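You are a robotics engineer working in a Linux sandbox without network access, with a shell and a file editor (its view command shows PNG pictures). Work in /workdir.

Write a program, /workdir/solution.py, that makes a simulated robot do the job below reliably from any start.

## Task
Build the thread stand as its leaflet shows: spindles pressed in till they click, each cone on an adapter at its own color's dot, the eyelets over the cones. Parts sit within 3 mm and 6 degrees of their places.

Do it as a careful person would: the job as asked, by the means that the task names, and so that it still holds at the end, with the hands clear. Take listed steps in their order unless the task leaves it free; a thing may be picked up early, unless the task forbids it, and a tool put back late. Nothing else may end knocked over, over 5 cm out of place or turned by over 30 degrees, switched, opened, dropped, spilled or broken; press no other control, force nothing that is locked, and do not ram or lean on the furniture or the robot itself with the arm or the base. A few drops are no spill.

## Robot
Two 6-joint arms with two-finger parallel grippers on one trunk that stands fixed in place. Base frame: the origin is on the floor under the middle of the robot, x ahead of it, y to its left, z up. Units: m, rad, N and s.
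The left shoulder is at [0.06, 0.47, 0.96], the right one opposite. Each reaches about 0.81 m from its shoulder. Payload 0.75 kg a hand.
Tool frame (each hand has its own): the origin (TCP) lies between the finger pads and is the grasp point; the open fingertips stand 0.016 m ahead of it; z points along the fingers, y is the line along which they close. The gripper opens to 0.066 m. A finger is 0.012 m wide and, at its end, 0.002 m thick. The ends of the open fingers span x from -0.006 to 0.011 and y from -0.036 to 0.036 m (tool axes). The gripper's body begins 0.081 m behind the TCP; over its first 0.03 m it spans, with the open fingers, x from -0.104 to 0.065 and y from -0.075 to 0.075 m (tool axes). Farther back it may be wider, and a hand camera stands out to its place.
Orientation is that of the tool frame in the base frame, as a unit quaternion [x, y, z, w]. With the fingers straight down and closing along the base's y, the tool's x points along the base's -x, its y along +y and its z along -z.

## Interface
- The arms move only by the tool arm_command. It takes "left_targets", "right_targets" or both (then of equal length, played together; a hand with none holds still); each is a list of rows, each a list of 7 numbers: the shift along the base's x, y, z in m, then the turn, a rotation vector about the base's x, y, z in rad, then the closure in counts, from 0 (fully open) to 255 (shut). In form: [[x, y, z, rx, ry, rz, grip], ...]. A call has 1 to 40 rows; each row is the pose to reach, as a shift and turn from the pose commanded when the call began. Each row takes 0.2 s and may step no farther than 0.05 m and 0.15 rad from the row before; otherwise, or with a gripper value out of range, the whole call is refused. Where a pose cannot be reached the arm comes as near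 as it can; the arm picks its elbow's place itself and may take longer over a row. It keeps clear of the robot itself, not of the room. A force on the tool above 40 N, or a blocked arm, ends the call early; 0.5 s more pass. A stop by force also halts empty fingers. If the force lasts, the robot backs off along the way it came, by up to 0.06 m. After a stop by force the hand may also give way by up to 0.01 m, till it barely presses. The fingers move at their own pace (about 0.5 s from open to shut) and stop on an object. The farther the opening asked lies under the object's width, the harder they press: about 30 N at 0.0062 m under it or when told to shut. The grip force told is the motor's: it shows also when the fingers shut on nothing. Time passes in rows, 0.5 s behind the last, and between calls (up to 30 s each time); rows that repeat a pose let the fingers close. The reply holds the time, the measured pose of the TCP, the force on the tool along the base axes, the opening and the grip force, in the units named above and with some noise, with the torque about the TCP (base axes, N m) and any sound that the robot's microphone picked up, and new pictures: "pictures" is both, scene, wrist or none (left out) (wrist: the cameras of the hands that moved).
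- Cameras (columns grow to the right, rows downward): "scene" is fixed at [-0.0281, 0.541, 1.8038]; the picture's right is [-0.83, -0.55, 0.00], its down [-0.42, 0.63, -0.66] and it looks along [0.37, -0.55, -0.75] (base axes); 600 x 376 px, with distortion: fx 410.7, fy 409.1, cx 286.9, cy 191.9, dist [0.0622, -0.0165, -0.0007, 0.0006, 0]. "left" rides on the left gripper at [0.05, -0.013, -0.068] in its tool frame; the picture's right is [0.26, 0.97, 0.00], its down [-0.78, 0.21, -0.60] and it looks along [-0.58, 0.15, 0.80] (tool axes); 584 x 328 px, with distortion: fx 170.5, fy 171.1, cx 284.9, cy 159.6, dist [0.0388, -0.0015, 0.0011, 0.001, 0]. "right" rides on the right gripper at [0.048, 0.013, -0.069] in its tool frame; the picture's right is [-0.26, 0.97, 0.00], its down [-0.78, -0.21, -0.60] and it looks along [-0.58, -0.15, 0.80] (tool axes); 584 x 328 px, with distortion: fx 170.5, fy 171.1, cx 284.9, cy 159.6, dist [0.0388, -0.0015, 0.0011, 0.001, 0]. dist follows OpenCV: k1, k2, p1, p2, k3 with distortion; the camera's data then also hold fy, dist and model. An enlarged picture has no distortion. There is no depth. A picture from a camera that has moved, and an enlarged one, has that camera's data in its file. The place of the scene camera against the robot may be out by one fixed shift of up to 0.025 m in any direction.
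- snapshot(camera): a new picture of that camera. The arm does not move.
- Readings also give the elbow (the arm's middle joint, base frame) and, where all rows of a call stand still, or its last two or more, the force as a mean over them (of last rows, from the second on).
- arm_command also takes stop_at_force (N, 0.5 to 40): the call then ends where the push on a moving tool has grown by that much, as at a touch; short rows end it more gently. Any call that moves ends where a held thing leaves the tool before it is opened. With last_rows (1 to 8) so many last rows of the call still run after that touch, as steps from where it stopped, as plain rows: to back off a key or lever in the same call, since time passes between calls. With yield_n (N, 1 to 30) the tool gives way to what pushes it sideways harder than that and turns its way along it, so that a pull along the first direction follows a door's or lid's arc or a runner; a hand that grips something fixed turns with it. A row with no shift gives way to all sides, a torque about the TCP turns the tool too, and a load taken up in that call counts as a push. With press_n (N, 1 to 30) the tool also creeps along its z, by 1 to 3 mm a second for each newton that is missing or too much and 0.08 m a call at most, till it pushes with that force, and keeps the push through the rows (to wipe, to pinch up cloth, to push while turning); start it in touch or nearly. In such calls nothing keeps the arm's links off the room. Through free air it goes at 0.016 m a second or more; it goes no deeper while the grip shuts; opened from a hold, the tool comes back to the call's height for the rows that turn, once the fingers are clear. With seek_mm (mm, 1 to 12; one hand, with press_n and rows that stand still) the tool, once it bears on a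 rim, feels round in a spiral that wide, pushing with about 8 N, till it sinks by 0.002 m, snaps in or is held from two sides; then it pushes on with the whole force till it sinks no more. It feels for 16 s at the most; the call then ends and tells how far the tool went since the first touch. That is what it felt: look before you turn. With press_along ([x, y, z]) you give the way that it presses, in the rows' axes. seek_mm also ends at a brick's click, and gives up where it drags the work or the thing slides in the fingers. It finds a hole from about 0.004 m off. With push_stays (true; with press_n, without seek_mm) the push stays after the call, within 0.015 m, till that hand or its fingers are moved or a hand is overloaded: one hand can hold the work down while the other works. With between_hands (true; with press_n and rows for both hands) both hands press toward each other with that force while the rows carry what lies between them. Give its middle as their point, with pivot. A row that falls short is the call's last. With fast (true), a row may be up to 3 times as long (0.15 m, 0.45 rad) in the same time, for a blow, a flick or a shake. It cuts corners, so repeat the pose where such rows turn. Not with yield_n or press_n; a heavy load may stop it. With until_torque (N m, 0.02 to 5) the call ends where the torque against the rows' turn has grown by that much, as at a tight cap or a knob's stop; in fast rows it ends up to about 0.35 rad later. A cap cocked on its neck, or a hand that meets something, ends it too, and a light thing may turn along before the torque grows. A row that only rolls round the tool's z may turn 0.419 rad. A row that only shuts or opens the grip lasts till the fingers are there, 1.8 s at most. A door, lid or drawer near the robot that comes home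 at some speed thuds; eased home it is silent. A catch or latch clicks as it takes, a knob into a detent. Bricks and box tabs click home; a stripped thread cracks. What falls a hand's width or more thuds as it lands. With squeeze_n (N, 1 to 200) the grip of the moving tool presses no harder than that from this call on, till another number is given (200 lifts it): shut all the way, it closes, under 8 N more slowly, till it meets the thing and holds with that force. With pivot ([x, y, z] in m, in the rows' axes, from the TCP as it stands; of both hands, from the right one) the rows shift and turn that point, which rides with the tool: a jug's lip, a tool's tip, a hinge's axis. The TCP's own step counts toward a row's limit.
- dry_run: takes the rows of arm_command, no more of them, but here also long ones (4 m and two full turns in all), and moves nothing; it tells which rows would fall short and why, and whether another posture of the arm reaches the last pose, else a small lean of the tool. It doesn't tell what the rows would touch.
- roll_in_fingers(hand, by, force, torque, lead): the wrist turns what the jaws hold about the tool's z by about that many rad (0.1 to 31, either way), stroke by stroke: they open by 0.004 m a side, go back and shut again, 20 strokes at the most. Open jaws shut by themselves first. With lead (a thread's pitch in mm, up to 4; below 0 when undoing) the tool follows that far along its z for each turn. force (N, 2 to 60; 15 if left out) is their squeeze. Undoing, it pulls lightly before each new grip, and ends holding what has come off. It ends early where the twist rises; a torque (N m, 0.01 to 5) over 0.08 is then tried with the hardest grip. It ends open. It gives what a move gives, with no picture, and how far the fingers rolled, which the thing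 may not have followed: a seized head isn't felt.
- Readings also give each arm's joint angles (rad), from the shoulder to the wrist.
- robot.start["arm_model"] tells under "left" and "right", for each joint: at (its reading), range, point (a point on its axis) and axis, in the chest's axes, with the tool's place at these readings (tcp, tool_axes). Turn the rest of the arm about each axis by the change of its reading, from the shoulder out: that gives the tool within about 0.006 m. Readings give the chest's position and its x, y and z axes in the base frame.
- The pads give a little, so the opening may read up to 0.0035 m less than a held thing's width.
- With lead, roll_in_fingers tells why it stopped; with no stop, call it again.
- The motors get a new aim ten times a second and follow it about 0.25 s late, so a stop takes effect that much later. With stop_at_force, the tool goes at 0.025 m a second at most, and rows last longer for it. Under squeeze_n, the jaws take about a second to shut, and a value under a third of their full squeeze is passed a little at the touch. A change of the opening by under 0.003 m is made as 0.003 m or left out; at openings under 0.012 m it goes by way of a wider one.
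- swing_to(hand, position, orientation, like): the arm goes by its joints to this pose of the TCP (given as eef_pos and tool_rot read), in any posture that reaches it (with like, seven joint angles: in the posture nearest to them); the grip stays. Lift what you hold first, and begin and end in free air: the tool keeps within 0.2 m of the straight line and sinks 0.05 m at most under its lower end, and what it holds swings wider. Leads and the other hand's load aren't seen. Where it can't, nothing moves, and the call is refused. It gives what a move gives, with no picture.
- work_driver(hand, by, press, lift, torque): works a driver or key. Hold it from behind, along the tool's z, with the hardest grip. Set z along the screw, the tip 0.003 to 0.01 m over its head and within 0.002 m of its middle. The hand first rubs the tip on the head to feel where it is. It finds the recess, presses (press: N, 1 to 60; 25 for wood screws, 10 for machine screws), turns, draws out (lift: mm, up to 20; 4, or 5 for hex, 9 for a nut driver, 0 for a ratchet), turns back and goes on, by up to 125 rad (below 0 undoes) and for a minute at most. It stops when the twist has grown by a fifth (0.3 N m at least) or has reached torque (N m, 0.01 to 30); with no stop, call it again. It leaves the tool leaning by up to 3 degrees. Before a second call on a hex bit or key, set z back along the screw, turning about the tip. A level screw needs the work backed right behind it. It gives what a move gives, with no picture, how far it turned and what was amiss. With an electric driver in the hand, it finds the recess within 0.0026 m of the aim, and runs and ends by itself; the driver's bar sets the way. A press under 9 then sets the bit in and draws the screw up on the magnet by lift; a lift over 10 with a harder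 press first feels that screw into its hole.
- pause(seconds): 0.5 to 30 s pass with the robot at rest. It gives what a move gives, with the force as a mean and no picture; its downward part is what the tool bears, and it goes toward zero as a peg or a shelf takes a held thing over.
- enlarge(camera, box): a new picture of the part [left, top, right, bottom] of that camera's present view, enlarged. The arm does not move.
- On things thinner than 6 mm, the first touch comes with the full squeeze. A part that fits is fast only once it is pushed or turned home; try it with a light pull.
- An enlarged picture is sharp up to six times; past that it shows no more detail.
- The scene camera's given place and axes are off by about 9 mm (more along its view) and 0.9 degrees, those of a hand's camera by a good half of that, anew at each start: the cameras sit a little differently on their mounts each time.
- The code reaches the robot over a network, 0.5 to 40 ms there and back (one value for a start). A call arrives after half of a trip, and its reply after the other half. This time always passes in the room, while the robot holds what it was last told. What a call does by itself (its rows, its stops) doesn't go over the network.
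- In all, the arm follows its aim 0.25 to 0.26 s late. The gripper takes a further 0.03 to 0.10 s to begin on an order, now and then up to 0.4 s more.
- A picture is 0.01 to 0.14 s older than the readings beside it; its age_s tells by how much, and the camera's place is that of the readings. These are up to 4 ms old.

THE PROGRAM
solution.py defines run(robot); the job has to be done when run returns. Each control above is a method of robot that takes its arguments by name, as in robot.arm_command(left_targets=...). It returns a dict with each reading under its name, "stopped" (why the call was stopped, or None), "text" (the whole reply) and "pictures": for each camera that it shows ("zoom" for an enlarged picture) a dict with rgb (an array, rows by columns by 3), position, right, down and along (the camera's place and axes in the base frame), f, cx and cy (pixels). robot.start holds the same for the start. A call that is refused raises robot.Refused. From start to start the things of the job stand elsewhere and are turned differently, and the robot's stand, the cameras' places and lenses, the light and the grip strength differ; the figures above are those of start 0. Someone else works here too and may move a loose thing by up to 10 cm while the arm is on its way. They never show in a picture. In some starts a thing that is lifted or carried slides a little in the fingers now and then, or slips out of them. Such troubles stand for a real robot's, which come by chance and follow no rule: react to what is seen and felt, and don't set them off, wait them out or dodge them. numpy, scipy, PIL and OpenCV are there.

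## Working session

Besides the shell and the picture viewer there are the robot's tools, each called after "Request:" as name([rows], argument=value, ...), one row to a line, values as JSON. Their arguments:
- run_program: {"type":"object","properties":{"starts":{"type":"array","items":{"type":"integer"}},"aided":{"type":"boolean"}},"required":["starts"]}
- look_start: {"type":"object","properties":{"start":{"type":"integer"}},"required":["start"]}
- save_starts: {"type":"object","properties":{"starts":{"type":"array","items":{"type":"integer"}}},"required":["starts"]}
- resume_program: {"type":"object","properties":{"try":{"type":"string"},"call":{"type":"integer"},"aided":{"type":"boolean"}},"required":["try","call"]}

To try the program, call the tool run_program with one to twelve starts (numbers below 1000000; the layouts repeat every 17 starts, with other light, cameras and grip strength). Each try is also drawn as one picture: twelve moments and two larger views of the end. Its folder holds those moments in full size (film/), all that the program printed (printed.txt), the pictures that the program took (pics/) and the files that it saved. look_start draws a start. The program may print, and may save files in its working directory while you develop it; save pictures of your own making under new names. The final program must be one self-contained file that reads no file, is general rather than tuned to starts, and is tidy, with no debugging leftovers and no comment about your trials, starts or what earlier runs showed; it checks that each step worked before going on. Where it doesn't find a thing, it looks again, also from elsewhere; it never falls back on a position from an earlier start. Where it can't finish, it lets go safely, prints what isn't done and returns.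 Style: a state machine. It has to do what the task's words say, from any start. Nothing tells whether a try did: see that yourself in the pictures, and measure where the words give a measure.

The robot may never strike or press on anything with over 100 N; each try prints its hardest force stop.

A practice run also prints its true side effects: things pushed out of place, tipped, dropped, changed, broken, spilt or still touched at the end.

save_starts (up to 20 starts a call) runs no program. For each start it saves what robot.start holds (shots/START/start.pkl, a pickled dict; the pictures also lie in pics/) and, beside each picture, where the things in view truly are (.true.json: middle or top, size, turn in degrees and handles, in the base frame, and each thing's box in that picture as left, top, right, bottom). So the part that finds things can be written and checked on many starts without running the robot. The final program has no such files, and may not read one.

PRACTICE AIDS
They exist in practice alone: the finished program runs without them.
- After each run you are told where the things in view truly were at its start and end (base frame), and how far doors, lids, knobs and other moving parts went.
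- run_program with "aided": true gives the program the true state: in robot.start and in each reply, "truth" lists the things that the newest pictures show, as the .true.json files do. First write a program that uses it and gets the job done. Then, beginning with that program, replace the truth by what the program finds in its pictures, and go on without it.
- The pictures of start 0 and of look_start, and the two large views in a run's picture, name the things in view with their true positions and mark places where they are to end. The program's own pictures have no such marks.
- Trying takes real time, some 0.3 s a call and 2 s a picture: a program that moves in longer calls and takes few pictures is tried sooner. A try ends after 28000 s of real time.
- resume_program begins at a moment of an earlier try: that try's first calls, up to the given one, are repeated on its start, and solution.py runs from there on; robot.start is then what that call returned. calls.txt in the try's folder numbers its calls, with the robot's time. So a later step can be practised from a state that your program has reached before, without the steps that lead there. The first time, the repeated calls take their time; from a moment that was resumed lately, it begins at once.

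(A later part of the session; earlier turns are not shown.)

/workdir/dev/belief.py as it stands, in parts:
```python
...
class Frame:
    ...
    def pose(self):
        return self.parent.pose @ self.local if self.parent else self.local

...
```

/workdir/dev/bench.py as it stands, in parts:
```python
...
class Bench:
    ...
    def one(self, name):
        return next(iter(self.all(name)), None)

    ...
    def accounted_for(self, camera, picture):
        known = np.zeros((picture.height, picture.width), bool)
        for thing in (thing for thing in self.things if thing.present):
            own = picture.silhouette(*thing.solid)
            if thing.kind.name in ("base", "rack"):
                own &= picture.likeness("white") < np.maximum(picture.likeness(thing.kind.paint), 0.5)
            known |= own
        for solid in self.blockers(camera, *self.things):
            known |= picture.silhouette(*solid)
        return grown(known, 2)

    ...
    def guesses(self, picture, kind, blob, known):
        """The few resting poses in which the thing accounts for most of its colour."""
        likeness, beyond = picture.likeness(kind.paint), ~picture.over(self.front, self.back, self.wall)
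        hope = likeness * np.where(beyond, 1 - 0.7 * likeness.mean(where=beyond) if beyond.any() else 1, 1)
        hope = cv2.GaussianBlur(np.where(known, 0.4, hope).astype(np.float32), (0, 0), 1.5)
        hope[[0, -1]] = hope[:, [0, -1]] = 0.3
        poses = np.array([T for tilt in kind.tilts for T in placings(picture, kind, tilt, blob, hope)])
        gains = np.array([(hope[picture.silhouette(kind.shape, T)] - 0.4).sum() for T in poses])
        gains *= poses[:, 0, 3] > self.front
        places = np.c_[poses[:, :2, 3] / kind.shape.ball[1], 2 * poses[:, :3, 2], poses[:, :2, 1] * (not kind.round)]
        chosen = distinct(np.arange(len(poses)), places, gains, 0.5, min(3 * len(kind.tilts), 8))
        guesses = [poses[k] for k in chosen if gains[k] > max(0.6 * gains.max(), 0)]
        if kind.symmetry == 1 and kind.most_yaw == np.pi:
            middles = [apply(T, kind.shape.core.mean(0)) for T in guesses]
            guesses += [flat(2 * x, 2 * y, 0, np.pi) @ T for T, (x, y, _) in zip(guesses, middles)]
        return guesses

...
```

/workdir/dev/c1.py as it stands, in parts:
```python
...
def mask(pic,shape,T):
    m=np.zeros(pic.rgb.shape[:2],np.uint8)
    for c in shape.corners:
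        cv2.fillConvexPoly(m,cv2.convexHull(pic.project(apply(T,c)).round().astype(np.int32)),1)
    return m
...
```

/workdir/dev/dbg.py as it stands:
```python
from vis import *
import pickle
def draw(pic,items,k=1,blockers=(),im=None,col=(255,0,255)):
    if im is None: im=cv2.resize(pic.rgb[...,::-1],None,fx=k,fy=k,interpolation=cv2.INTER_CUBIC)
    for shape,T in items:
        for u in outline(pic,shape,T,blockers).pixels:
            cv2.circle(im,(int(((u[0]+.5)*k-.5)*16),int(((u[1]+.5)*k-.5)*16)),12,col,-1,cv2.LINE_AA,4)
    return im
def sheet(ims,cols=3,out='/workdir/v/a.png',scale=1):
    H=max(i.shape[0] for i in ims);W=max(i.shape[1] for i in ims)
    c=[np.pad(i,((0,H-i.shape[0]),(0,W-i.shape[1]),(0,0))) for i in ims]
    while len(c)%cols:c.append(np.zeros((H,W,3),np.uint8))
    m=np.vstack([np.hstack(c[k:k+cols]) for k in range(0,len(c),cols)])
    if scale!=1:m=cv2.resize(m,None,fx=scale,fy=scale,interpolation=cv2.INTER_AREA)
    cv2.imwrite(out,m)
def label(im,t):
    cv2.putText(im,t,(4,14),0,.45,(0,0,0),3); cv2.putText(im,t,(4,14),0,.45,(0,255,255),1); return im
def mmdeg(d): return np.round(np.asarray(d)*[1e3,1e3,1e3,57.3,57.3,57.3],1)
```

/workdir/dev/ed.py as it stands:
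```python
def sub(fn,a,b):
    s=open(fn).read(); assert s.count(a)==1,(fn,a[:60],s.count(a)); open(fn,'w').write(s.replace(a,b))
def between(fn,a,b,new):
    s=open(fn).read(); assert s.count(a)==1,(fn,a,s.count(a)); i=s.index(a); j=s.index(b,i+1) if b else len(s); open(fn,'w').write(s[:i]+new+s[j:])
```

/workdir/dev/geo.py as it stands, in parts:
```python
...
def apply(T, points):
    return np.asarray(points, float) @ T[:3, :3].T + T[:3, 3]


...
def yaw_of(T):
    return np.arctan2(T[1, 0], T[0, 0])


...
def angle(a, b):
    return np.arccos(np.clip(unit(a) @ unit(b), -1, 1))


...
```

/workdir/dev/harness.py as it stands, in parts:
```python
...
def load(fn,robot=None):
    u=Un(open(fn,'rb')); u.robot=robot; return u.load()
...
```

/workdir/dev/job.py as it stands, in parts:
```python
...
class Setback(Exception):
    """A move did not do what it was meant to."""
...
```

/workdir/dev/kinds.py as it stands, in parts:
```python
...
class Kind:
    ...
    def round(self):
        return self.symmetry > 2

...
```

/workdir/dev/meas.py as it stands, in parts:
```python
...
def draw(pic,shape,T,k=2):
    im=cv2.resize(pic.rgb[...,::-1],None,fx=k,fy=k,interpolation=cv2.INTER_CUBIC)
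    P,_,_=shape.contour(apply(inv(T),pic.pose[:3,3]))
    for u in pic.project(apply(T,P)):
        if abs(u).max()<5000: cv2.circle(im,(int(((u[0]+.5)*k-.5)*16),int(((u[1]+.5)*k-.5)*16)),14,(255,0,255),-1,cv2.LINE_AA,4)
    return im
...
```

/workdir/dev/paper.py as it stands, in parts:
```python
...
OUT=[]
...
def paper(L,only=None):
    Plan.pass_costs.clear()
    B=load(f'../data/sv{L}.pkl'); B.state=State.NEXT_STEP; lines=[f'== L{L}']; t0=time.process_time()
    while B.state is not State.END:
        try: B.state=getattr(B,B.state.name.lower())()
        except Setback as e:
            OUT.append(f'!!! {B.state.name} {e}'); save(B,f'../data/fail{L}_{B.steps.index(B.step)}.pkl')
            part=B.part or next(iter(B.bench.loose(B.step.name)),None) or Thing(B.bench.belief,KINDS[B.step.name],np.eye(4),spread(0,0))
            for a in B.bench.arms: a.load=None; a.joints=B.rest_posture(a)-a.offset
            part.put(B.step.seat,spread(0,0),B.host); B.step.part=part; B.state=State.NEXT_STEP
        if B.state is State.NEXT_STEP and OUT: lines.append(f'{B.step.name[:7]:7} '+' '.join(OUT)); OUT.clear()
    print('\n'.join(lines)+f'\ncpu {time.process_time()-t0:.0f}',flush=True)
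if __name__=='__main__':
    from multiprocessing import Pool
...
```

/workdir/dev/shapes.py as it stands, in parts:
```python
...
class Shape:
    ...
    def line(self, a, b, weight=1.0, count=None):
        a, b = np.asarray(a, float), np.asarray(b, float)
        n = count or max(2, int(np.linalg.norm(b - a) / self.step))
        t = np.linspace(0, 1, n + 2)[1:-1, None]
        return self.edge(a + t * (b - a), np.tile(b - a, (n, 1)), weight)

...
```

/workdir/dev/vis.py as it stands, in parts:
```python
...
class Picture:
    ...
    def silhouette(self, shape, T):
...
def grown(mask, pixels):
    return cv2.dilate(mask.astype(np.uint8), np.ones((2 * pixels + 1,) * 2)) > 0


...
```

```bash
cd /workdir/dev; sleep 200; grep -v "^\(yellow\|green\|blue\|adapter\|red\)[^!]*$" ../v/paper.txt | sed 's/ q\[.*//' | cut -c1-170
```

```text
== L2
spindle pick 5.5 14s R:h51 w11/25 l75 c1.6 seat 3.2
spindle pick 5.7 pick 5.7 3s L:h24 w11/25 l105 c0.9 pass 1.9 3s R:h50 w11/25 l15 c1.4 seat 0.1
spindle pick 5.3 L:h24 w11/25 l-75 c0.6 pass 2.4 R:h55 w11/25 l30 c1.8 seat 0.2
spindle pick 10.0 3s L:h2 w4/18 l90 c5.4 pass 1.4 10s R:h31 w11/25 l0 c0.5 seat 0.0
mast    pick 2.3 R:h79 w24/38 l45 c1.6 seat 0.5
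bar     pick 5.5 R:h18 w32/42 l45 c4.1 seat 0.5
cpu 55
== L3
spindle pick 3.9 R:h51 w11/25 l75 c1.6 seat 1.7
spindle pick 6.4 pick 5.4 6s L:h16 w11/25 l-75 c0.7 pass 2.0 R:h50 w11/25 l15 c1.4 seat 0.1
spindle pick 6.3 L:h2 w4/18 l90 c2.6 pass 1.2 5s R:h31 w11/25 l15 c0.5 seat 0.1
spindle pick 11.3 3s L:h2 w4/14 l90 c4.6 pass 0.9 R:h23 w11/25 l0 c0.4 seat 0.0
mast    pick 2.3 R:h79 w24/38 l45 c1.6 seat 0.6
bar     pick 3.8 R:h19 w32/42 l30 c3.4 seat 0.2
cpu 38
== L4
spindle pick 7.4 42s pick 6.7 pick 5.8 2s R:h36 w11/21 l-60 c3.1 seat 2.0
spindle pick 7.0 6s pick 6.4 L:h2 w4/18 l90 c2.3 pass 1.4 R:h40 w11/25 l15 c0.9 seat 0.1
spindle pick 7.0 5s L:h19 w11/25 l60 c1.7 pass 2.7 R:h54 w11/25 l45 c1.9 seat 0.5
spindle pick 9.4 2s L:h2 w4/18 l90 c3.1 pass 1.0 R:h31 w11/25 l-15 c0.6 seat 0.1
mast    pick 4.1 R:h121 w24/38 l-75 c2.2 seat 1.4
bar     pick 5.6 R:h18 w32/42 l45 c4.1 seat 0.5
cpu 76
== L5
spindle pick 7.4 41s pick 5.4 L:h16 w11/25 l-75 c0.8 pass 2.3 2s R:h50 w11/25 l30 c1.4 seat 0.2
spindle pick 7.1 5s pick 5.7 3s L:h18 w11/25 l-75 c1.3 pass 2.2 R:h50 w11/25 l30 c1.4 seat 0.2
spindle pick 7.0 5s L:h19 w11/25 l60 c1.7 pass 3.2 R:h54 w11/25 l45 c1.9 seat 0.5
spindle pick 8.2 2s R:h55 w11/21 l60 c3.7 seat 1.1
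mast    pick 3.5 R:h99 w24/38 l-60 c1.5 seat 1.0
bar     !!! PICK no bar is within sight and reach
cpu 78
== L6
spindle pick 6.4 6s pick 6.4 3s pick 6.4 3s pick 5.9 3s R:h19 w11/19 l-45 c2.0 seat 1.3
spindle pick 6.3 pick 6.3 3s pick 6.3 3s L:h2 w4/18 l90 c2.6 pass 1.2 5s R:h31 w11/25 l15 c0.5 seat 0.1
spindle pick 6.9 4s pick 6.6 3s L:h2 w4/18 l90 c2.6 pass 1.2 5s R:h31 w11/25 l15 c0.5 seat 0.1
spindle pick 6.9 3s L:h2 w4/18 l90 c3.1 pass 1.1 5s R:h31 w11/25 l15 c0.5 seat 0.1
mast    pick 1.7 R:h98 w24/38 l15 c1.6 seat 0.1
bar     pick 3.7 R:h19 w32/42 l30 c3.4 seat 0.2
cpu 63
== L7
spindle pick 7.4 42s pick 6.4 2s L:h2 w4/18 l90 c2.3 pass 1.6 3s R:h40 w11/25 l30 c1.0 seat 0.2
spindle pick 7.1 6s pick 7.1 2s L:h19 w11/25 l60 c1.7 pass 3.0 R:h54 w11/25 l45 c1.9 seat 0.5
spindle pick 10.4 3s pick 10.4 2s L:h2 w4/18 l90 c3.2 pass 1.1 R:h31 w11/25 l15 c0.5 seat 0.1
spindle pick 10.5 2s L:h2 w4/14 l90 c5.8 pass 1.2 5s R:h31 w11/25 l-15 c0.6 seat 0.1
mast    pick 2.6 R:h79 w8/22 l-45 c1.7 seat 0.7
bar     pick 5.6 R:h18 w32/42 l45 c4.1 seat 0.5
cpu 87
== L8
spindle pick 5.5 2s pick 5.4 5s pick 5.3 4s L:h26 w11/25 l105 c0.4 pass 2.0 3s R:h50 w11/25 l15 c1.4 seat 0.1
spindle pick 5.4 pick 5.3 2s L:h16 w11/25 l-75 c0.7 pass 1.9 R:h50 w11/25 l30 c1.3 seat 0.2
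spindle pick 5.4 L:h24 w11/25 l105 c0.9 pass 1.7 4s R:h50 w11/25 l15 c1.4 seat 0.1
spindle pick 14.2 3s R:h25 w11/25 l90 c1.1 pass inf !!! HAND_OVER the spindle cannot be handed over
mast    pick 1.8 R:h78 w24/38 l30 c1.5 seat 0.2
bar     pick 16.6 R:h20 w32/42 l15 c3.0 pass 7.8 L:h12 w20/34 l165 c0.4 pass 4.7 R:h18 w32/42 l-45 c3.3 seat 0.8
cpu 51
== L9
spindle pick 7.5 45s pick 4.8 pick 2.7 R:h41 w11/25 l60 c1.3 seat 1.3
spindle pick 7.2 6s pick 4.5 R:h41 w11/25 l75 c1.3 seat 2.6
spindle pick 7.1 5s pick 5.9 3s L:h18 w11/25 l-75 c1.3 pass 1.8 R:h45 w11/25 l15 c1.4 seat 0.1
spindle pick 7.0 5s L:h19 w11/25 l60 c1.8 pass 2.9 R:h54 w11/25 l45 c1.9 seat 0.6
mast    pick 2.5 R:h79 w24/38 l45 c1.6 seat 0.5
bar     pick 5.0 R:h18 w32/42 l45 c4.1 seat 0.5
cpu 80
== L10
spindle pick 1.6 pick 1.5 R:h40 w11/25 l30 c1.0 seat 0.2
spindle pick 1.7 R:h24 w11/25 l-45 c0.8 seat 0.6
spindle pick 6.6 5s pick 5.8 3s L:h24 w11/25 l105 c0.9 pass 1.7 3s R:h50 w11/25 l15 c1.4 seat 0.1
spindle pick 6.6 L:h2 w4/18 l90 c2.6 pass 1.2 6s R:h31 w11/25 l15 c0.6 seat 0.1
mast    pick 1.9 R:h78 w24/38 l15 c1.7 seat 0.1
bar     pick 3.7 R:h19 w32/42 l30 c3.5 seat 0.2
cpu 38
== L11
spindle pick 5.8 3s L:h24 w11/25 l105 c0.9 pass 2.0 R:h50 w11/25 l30 c1.4 seat 0.2
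spindle pick 5.5 L:h24 w11/25 l105 c0.9 pass 1.8 R:h50 w11/25 l15 c1.4 seat 0.1
spindle pick 6.4 L:h2 w4/18 l90 c2.6 pass 1.2 R:h31 w11/25 l15 c0.5 seat 0.1
spindle pick 10.9 2s L:h2 w4/14 l90 c5.8 pass 1.1 4s R:h31 w11/25 l-15 c0.6 seat 0.1
mast    pick 2.7 R:h79 w8/22 l-45 c1.7 seat 0.7
bar     pick 5.5 R:h18 w32/42 l45 c4.2 seat 0.5
cpu 31
== L12
spindle pick 2.8 R:h41 w11/25 l60 c1.3 seat 1.3
spindle pick 6.5 pick 6.2 4s L:h18 w11/25 l-60 c1.2 pass 2.3 R:h51 w11/25 l45 c1.5 seat 0.5
spindle pick 6.4 L:h2 w4/18 l90 c2.3 pass 1.5 R:h40 w11/25 l15 c0.9 seat 0.1
spindle pick 6.6 L:h2 w4/18 l90 c2.3 pass 1.5 2s R:h40 w11/25 l15 c0.9 seat 0.1
mast    pick 2.8 R:h99 w24/38 l-60 c1.5 seat 1.0
bar     pick 5.1 R:h18 w32/42 l45 c4.1 seat 0.5
cpu 25
== L13
spindle pick 1.4 R:h24 w11/25 l45 c0.8 seat 0.6
spindle pick 5.7 2s pick 5.7 2s pick 5.7 2s L:h24 w11/25 l105 c0.9 pass 1.8 5s R:h50 w11/25 l15 c1.4 seat 0.1
spindle pick 8.5 3s pick 8.5 3s R:h45 w11/21 l-60 c3.6 seat 0.9
spindle pick 10.9 4s L:h2 w4/14 l90 c4.9 pass 1.2 8s R:h31 w11/25 l-15 c0.6 seat 0.1
mast    pick 1.9 R:h78 w24/38 l15 c1.6 seat 0.1
bar     pick 5.4 R:h18 w32/42 l45 c4.1 seat 0.5
cpu 47
== L14
spindle pick 1.4 R:h24 w11/25 l45 c0.7 seat 0.5
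spindle pick 1.5 R:h24 w11/25 l45 c0.7 seat 0.6
spindle pick 5.8 6s L:h17 w11/25 l90 c1.2 pass 1.6 2s R:h45 w11/25 l15 c1.3 seat 0.1
spindle pick 6.9 L:h2 w4/18 l90 c2.4 pass 1.3 10s R:h31 w11/25 l15 c0.5 seat 0.1
mast    pick 1.7 R:h98 w24/38 l30 c1.4 seat 0.2
bar     pick 3.7 R:h19 w32/42 l30 c3.5 seat 0.2
cpu 36
== L15
spindle pick 6.0 pick 5.9 3s L:h24 w11/25 l105 c0.9 pass 2.0 3s R:h50 w11/25 l30 c1.4 seat 0.2
spindle pick 5.9 L:h24 w11/25 l105 c0.9 pass 1.8 4s R:h50 w11/25 l15 c1.4 seat 0.1
spindle pick 6.5 2s pick 6.5 3s L:h2 w4/18 l90 c2.6 pass 1.4 15s R:h31 w11/25 l15 c0.5 seat 0.1
spindle pick inf 3s !!! PICK no spindle is within sight and reach
mast    pick 2.3 R:h79 w24/38 l45 c1.6 seat 0.5
bar     pick 3.9 R:h19 w32/42 l30 c3.5 seat 0.5
cpu 56
```

```bash
cd /workdir/dev; J=/tmp/bash_jobs.1000/587c0ae18350; cat $J/rc $J/stderr; tail -5 $J/stdout; ps aux | grep paper | head; free -m; grep -c "" ../v/paper.txt; grep -n "== L" ../v/paper.txt | head -3
```

```text
agent     6387  0.0  0.0   4320  2704 ?        S    19:48   0:00 grep paper
               total        used        free      shared  buff/cache   available
Mem:            3984         546        3344          13         319        3438
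Swap:              0           0           0
224
1:== L2
17:== L3
33:== L4cat: /tmp/bash_jobs.1000/587c0ae18350/rc: No such file or directory
```

```bash
cd /workdir/dev; kill -- -$(cat /tmp/bash_jobs.1000/587c0ae18350/pid); python - <<'E'
from ed import *
sub('paper.py',"        try: B.state=getattr(B,B.state.name.lower())()\n","        try:\n            if len(OUT)>22: raise Setback('LOOP')\n            B.state=getattr(B,B.state.name.lower())()\n")
E
(timeout 400 python paper.py 1 | grep spindle | cut -c1-700) & WHY=bar python s3.py 5 | cut -c1-200; wait
```

```text
scene bar blob 2196 [512.96 499.57] guesses 2
   [ 668.5 -425.8] yaw -179 room True spill 0.11 -> [ 664.79 -426.9 ] yaw 180 tilt 157 sh 0.44 cov 0.66 sup 100 spill 0.08
   [ 685.03 -426.14] yaw 1 room True spill 0.22 -> [ 665.59 -420.2 ] yaw 0 tilt 177 sh 0.49 cov 0.75 sup 111 spill 0.02
   scene new bar [ 0.64 -0.42] sh0.49 cov0.75 sup111 d[-0.2  0.5  0.3 -0.1  0.  -0.1]
scene bar blob 2196 [512.96 499.57] guesses 8
   [ 709.46 -234.  ] yaw -180 room False spill 0.32 -> [ 705.04 -232.16] yaw -179 tilt 0 sh 0.41 cov 0.52 sup 86 spill 0.32
   [ 709.   -173.87] yaw 180 room False spill 0.33 -> [ 704.32 -180.93] yaw -179 tilt 0 sh 0.40 cov 0.50 sup 84 spill 0.30
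   [ 709.04 -116.19] yaw 179 room False spill 0.32 -> [ 703.6  -131.79] yaw -179 tilt 0 sh 0.41 cov 0.48 sup 87 spill 0.31
   [ 704.91 -211.88] yaw -176 room True spill 0.39 -> [ 699.02 -213.13] yaw -179 tilt 155 sh 0.48 cov 0.56 sup 98 spill 0.32
   [ 724.68 -233.35] yaw 0 room False spill 0.34 -> [ 751.61 -215.35] yaw 1 tilt 0 sh 0.38 cov 0.63 sup 40 spill 0.40
   [ 724.24 -173.39] yaw -0 room False spill 0.32 -> [ 754.13 -185.03] yaw 1 tilt 0 sh 0.27 cov 0.65 sup 28 spill 0.40
   [ 724.27 -115.81] yaw -1 room False spill 0.28 -> [ 750.17 -110.73] yaw 1 tilt 0 sh 0.36 cov 0.60 sup 38 spill 0.38
   [ 721.44 -211.38] yaw 4 room False spill 0.35 -> [ 702.71 -213.  ] yaw 1 tilt 160 sh 0.41 cov 0.60 sup 100 spill 0.21
scene bar blob 934 [672.66 768.87] guesses 0
scene bar blob 803 [717.58 618.19] guesses 0
left bar blob 293 [341.5  284.81] guesses 6
   [927.73 277.87] yaw -178 room True spill 0.28 -> [917.97 279.87] yaw -175 tilt 0 sh 0.42 cov 0.45 sup 66 spill 0.27
   [922.44 335.5 ] yaw -176 room True spill 0.25 -> [914.01 326.45] yaw -175 tilt 0 sh 0.37 cov 0.44 sup 48 spill 0.26
   [918.1  348.02] yaw -9 room False spill 0.25 -> [910.37 356.6 ] yaw -12 tilt 161 sh 0.52 cov 0.46 sup 34 spill 0.22
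   [942.93 278.94] yaw 2 room True spill 0.27 -> [923.85 272.85] yaw -0 tilt 0 sh 0.34 cov 0.39 sup 59 spill 0.17
   [937.6  337.07] yaw 4 room False spill 0.23 -> [921.32 328.4 ] yaw 0 tilt 0 sh 0.31 cov 0.40 sup 41 spill 0.16
   [901.88 351.21] yaw 171 room False spill 0.27 -> [897.52 351.07] yaw 175 tilt 165 sh 0.36 cov 0.41 sup 35 spill 0.25
   right bar [ 0.64 -0.44] sh0.50 cov0.71 sup90 d[-8.4 -1.5  5.6 -0.3 -0.3  0.5]
   right bar [ 0.63 -0.44] sh0.47 cov0.77 sup114 d[-0.1 -0.9  0.6  0.1  0.1  0.1]
   right bar [ 0.63 -0.44] sh0.73 cov0.80 sup63 d[-0.2 -0.3 -0.2 -0.  -0.   0. ]
5 21s 3 off [1. 1.] worst 4 thimble TILT bar 179/0
spindle pick 6.8 3s pick 5.5 14s L:h16 w11/25 l-75 c0.7 pass 2.0 R:h50 w11/25 l30 c1.4 seat 0.3 q[ 0.7 0.7 0.9 -0.1 1.1 0.1]
spindle pick 6.5 2s pick 6.2 3s L:h2 w4/18 l90 c2.3 pass 1.6 2s R:h40 w11/25 l30 c1.0 seat 0.2 q[ 0.6 0.5 1.3 -0.  0.9 0.1]
spindle pick 6.5 2s L:h2 w4/18 l90 c2.6 pass 1.2 R:h31 w11/25 l15 c0.6 seat 0.1 q[ 0.5 0.5 1.2 0.  1.2 -0.1]
spindle pick 6.4 2s L:h2 w4/18 l90 c2.6 pass 1.1 R:h31 w11/25 l-15 c0.6 seat 0.1 q[0.3 0.6 1.1 0.3 1.6 1.3]
```

```bash
cd /workdir/dev; (timeout 400 python paper.py 1 | tail -4 | cut -c1-700) & cat > t2.py <<'E'
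from s3 import *
import bench
P0=bench.placings
def placings(picture,kind,tilt,blob,hope):
    r=P0(picture,kind,tilt,blob,hope)
    if kind.name=='bar' and blob.sum()==2196 and not os.path.exists('/tmp/x%d'%tilt):
        open('/tmp/x%d'%tilt,'w')
        print(tilt,[(np.round(T[:2,3]*1e3),round(yaw_of(T)/DEG),int((hope[picture.silhouette(kind.shape,T)]-.4).sum())) for T in r[:6]])
        im=draw(picture,[(kind.shape,r[0])]); y,x=np.argwhere(blob).mean(0).astype(int); IM.append(np.hstack([im[y-100:y+100,x-150:x+150],np.dstack([(hope*255).astype(np.uint8)]*3)[y-100:y+100,x-150:x+150]]))
    return r
IM=[];bench.placings=placings; one(5); sheet(IM,1,scale=2)
E
rm -f /tmp/x0 /tmp/x164; python t2.py | sed 's/array//g'; wait
```

```text
0 [(([ 668., -363.]), -176, -88), (([ 666., -405.]), -177, 137), (([ 762., -314.]), 104, 21), (([ 710., -342.]), 151, -70), (([ 680., -346.]), 171, -225), (([ 750., -314.]), 122, -84)]
164 [(([ 669., -426.]), -179, 299), (([ 746., -308.]), -60, -85), (([ 748., -284.]), -65, -124), (([ 744., -339.]), -57, -94), (([ 707., -237.]), -176, 76), (([ 709., -305.]), -28, -171)]
5 22s 3 off [1. 1.] worst 4 thimble TILT bar 179/0
blue co pick 0.5 R:h55 w34/48 l15 c0.5 seat 0.1 q[ 0.4 0.3 1.2 -0.  1.3 0.1]
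mast    pick 2.5 R:h79 w8/22 l-45 c1.6 seat 0.7 q[0.3 0.6 1.1 0.7 1.2 1.9]
bar     pick 5.6 R:h18 w32/42 l45 c4.1 seat 0.6 q[ 0.7 0.5 0.9 -0.6 1.3 1. ]
cpu 91
```

View /workdir/v/a.png

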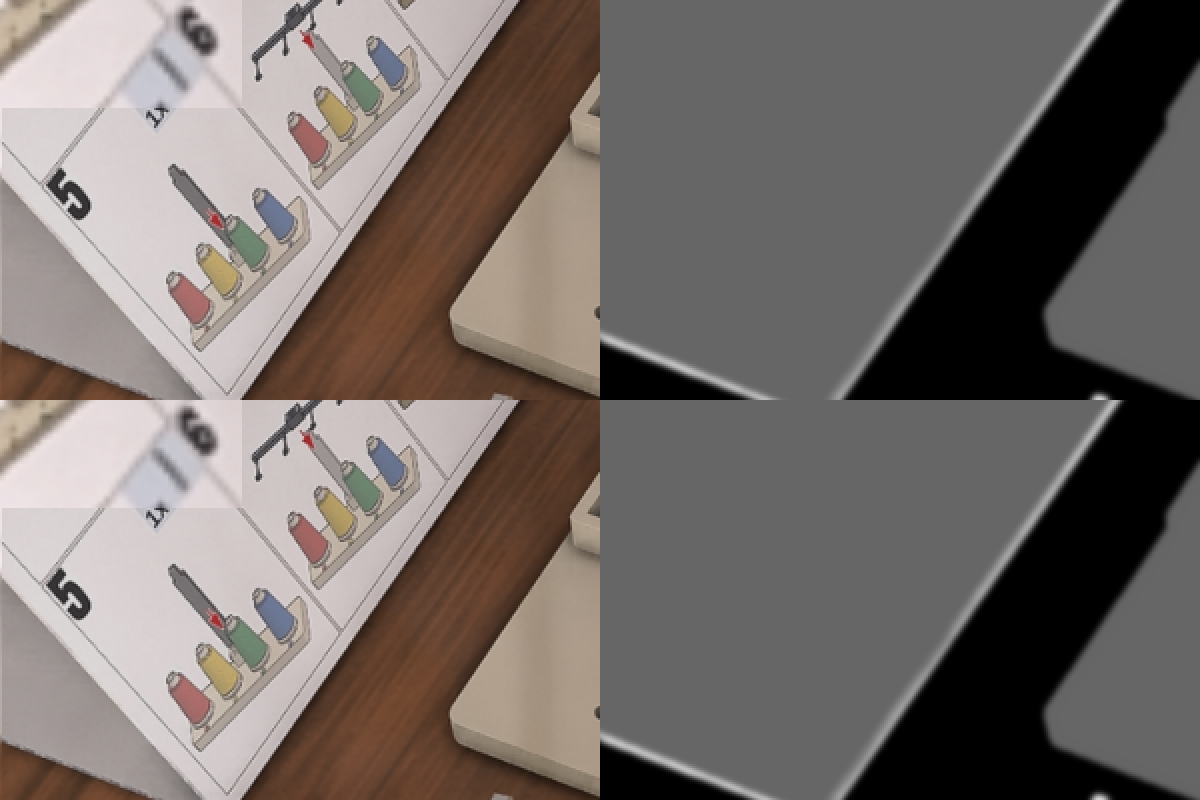

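```bash
cd /workdir/dev; python - <<'E'
from ed import *
sub('bench.py','''        gains = np.array([(hope[picture.silhouette(kind.shape, T)] - 0.4).sum() for T in poses])
        gains *= poses[:, 0, 3] > self.front
''','''        masks = (picture.silhouette(kind.shape, T) for T in poses)
        gains = [(hope[mask] - 0.4).sum() * (blob[mask].sum() > 0.08 * mask.sum()) for mask in masks]
        gains = gains * (poses[:, 0, 3] > self.front)
''')
sub('bench.py','''            known |= own
''','''            known |= grown(own, int(thing.kind.roughness * picture.f[0] / np.linalg.norm(thing.middle - picture.eye)))
''')
E
(timeout 400 python paper.py 1 | grep -v spindle| cut -c1-900) & python s3.py 5 5; wait
```

```text
5 34s 3 off [2. 0.] worst 5 thimble 
5 34s 3 off [2. 0.] worst 5 thimble 
== L1
adapter pick 22.2 5s pick 2.4 R:h19 w22/36 l30 c1.3 seat 1.1 q[ 0.7 0.7 0.7 -0.2 1.2 0.5]
adapter pick 22.0 pick 2.0 R:h19 w22/36 l30 c1.3 seat 0.7 q[ 0.7 0.5 1.2 -0.2 1.  0.4]
adapter pick 21.8 pick 1.7 R:h19 w22/36 l15 c1.2 seat 0.5 q[ 0.5 0.5 1.1 0.1 1.3 -0.3]
adapter pick 21.7 L:h20 w22/36 l-45 c1.4 pass 17.0 R:h6 w24/38 l-105 c2.5 pass 18.9 4s L:h19 w22/36 l0 c1.1 pass 15.0 2s R:h8 w24/38 l105 c1.7 pass 19.0 6s L:h19 w22/36 l0 c1.1 pass 15.0 2s R:h8 w24/38 l105 c1.7 pass 19.0 3s L:h19 w22/36 l0 c1.1 pass 15.0 2s R:h8 w24/38 l105 c1.7 pass 19.0 3s L:h19 w22/36 l0 c1.1 pass 15.0 2s R:h8 w24/38 l105 c1.7 pass 19.0 3s L:h19 w22/36 l0 c1.1 pass 15.0 2s R:h8 w24/38 l105 c1.7 !!! HAND_OVER LOOP
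red con pick 1.1 R:h56 w34/48 l45 c0.4 seat 0.4 q[ 0.7 0.5 1.1 -0.1 0.8 0.2]
yellow  pick 0.7 R:h55 w34/48 l30 c0.4 seat 0.2 q[ 0.6 0.5 1.1 -0.  1.1 0.1]
green c pick 0.6 R:h55 w34/48 l15 c0.5 seat 0.1 q[ 0.5 0.5 1.  0.  1.4 -0.1]
blue co pick 0.5 R:h55 w34/48 l15 c0.5 seat 0.1 q[ 0.4 0.3 1.2 -0.  1.3 0.1]
mast    pick 2.5 R:h79 w8/22 l-45 c1.6 seat 0.7 q[0.3 0.6 1.1 0.7 1.2 1.9]
bar     pick 5.6 R:h18 w32/42 l45 c4.1 seat 0.6 q[ 0.7 0.5 0.9 -0.6 1.3 1. ]
cpu 94
```

```bash
cd /workdir/dev; cat > top.py <<'E'
"""top.py files... : plan view of a saved Builder"""
from harness import *
def top(b,box=(.28,.66,-.16,.40),k=1000):
    im=np.full((int((box[1]-box[0])*k),int((box[3]-box[2])*k),3),60,np.uint8)
    px=lambda P:np.c_[(box[3]-P[:,1])*k,(box[1]-P[:,0])*k].round().astype(np.int32)
    cv2.line(im,*map(tuple,px(np.array([[b.front,1],[b.front,-1]])).tolist()),(0,0,255))
    parts=[(apply(t.pose,c),t) for t in b.things for c in t.kind.shape.corners]
    for P,t in sorted(parts,key=lambda p:p[0][:,2].max()):
        h=cv2.convexHull(px(P)); g=int(np.clip(90+(P[:,2].max()-TABLE)*1500,0,255)); cv2.fillConvexPoly(im,h,(g,g,g) if t.kind.name!='spindle' else (120,255,255)); cv2.polylines(im,[h],True,(0,0,0))
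    for t in b.all('spindle'): cv2.putText(im,f'{angle(t.pose[:3,2],EZ)/DEG:.0f}',tuple(px(t.pose[None,:2,3])[0].tolist()),0,.4,(255,0,0))
    return im
if __name__=='__main__': sheet([label(top(load(f'../data/sv{L}.pkl').bench),'L'+L) for L in sys.argv[1:]],3)
E
python top.py 15 8 3 7 11 13 2 1 4
```

```text
(no output)
```

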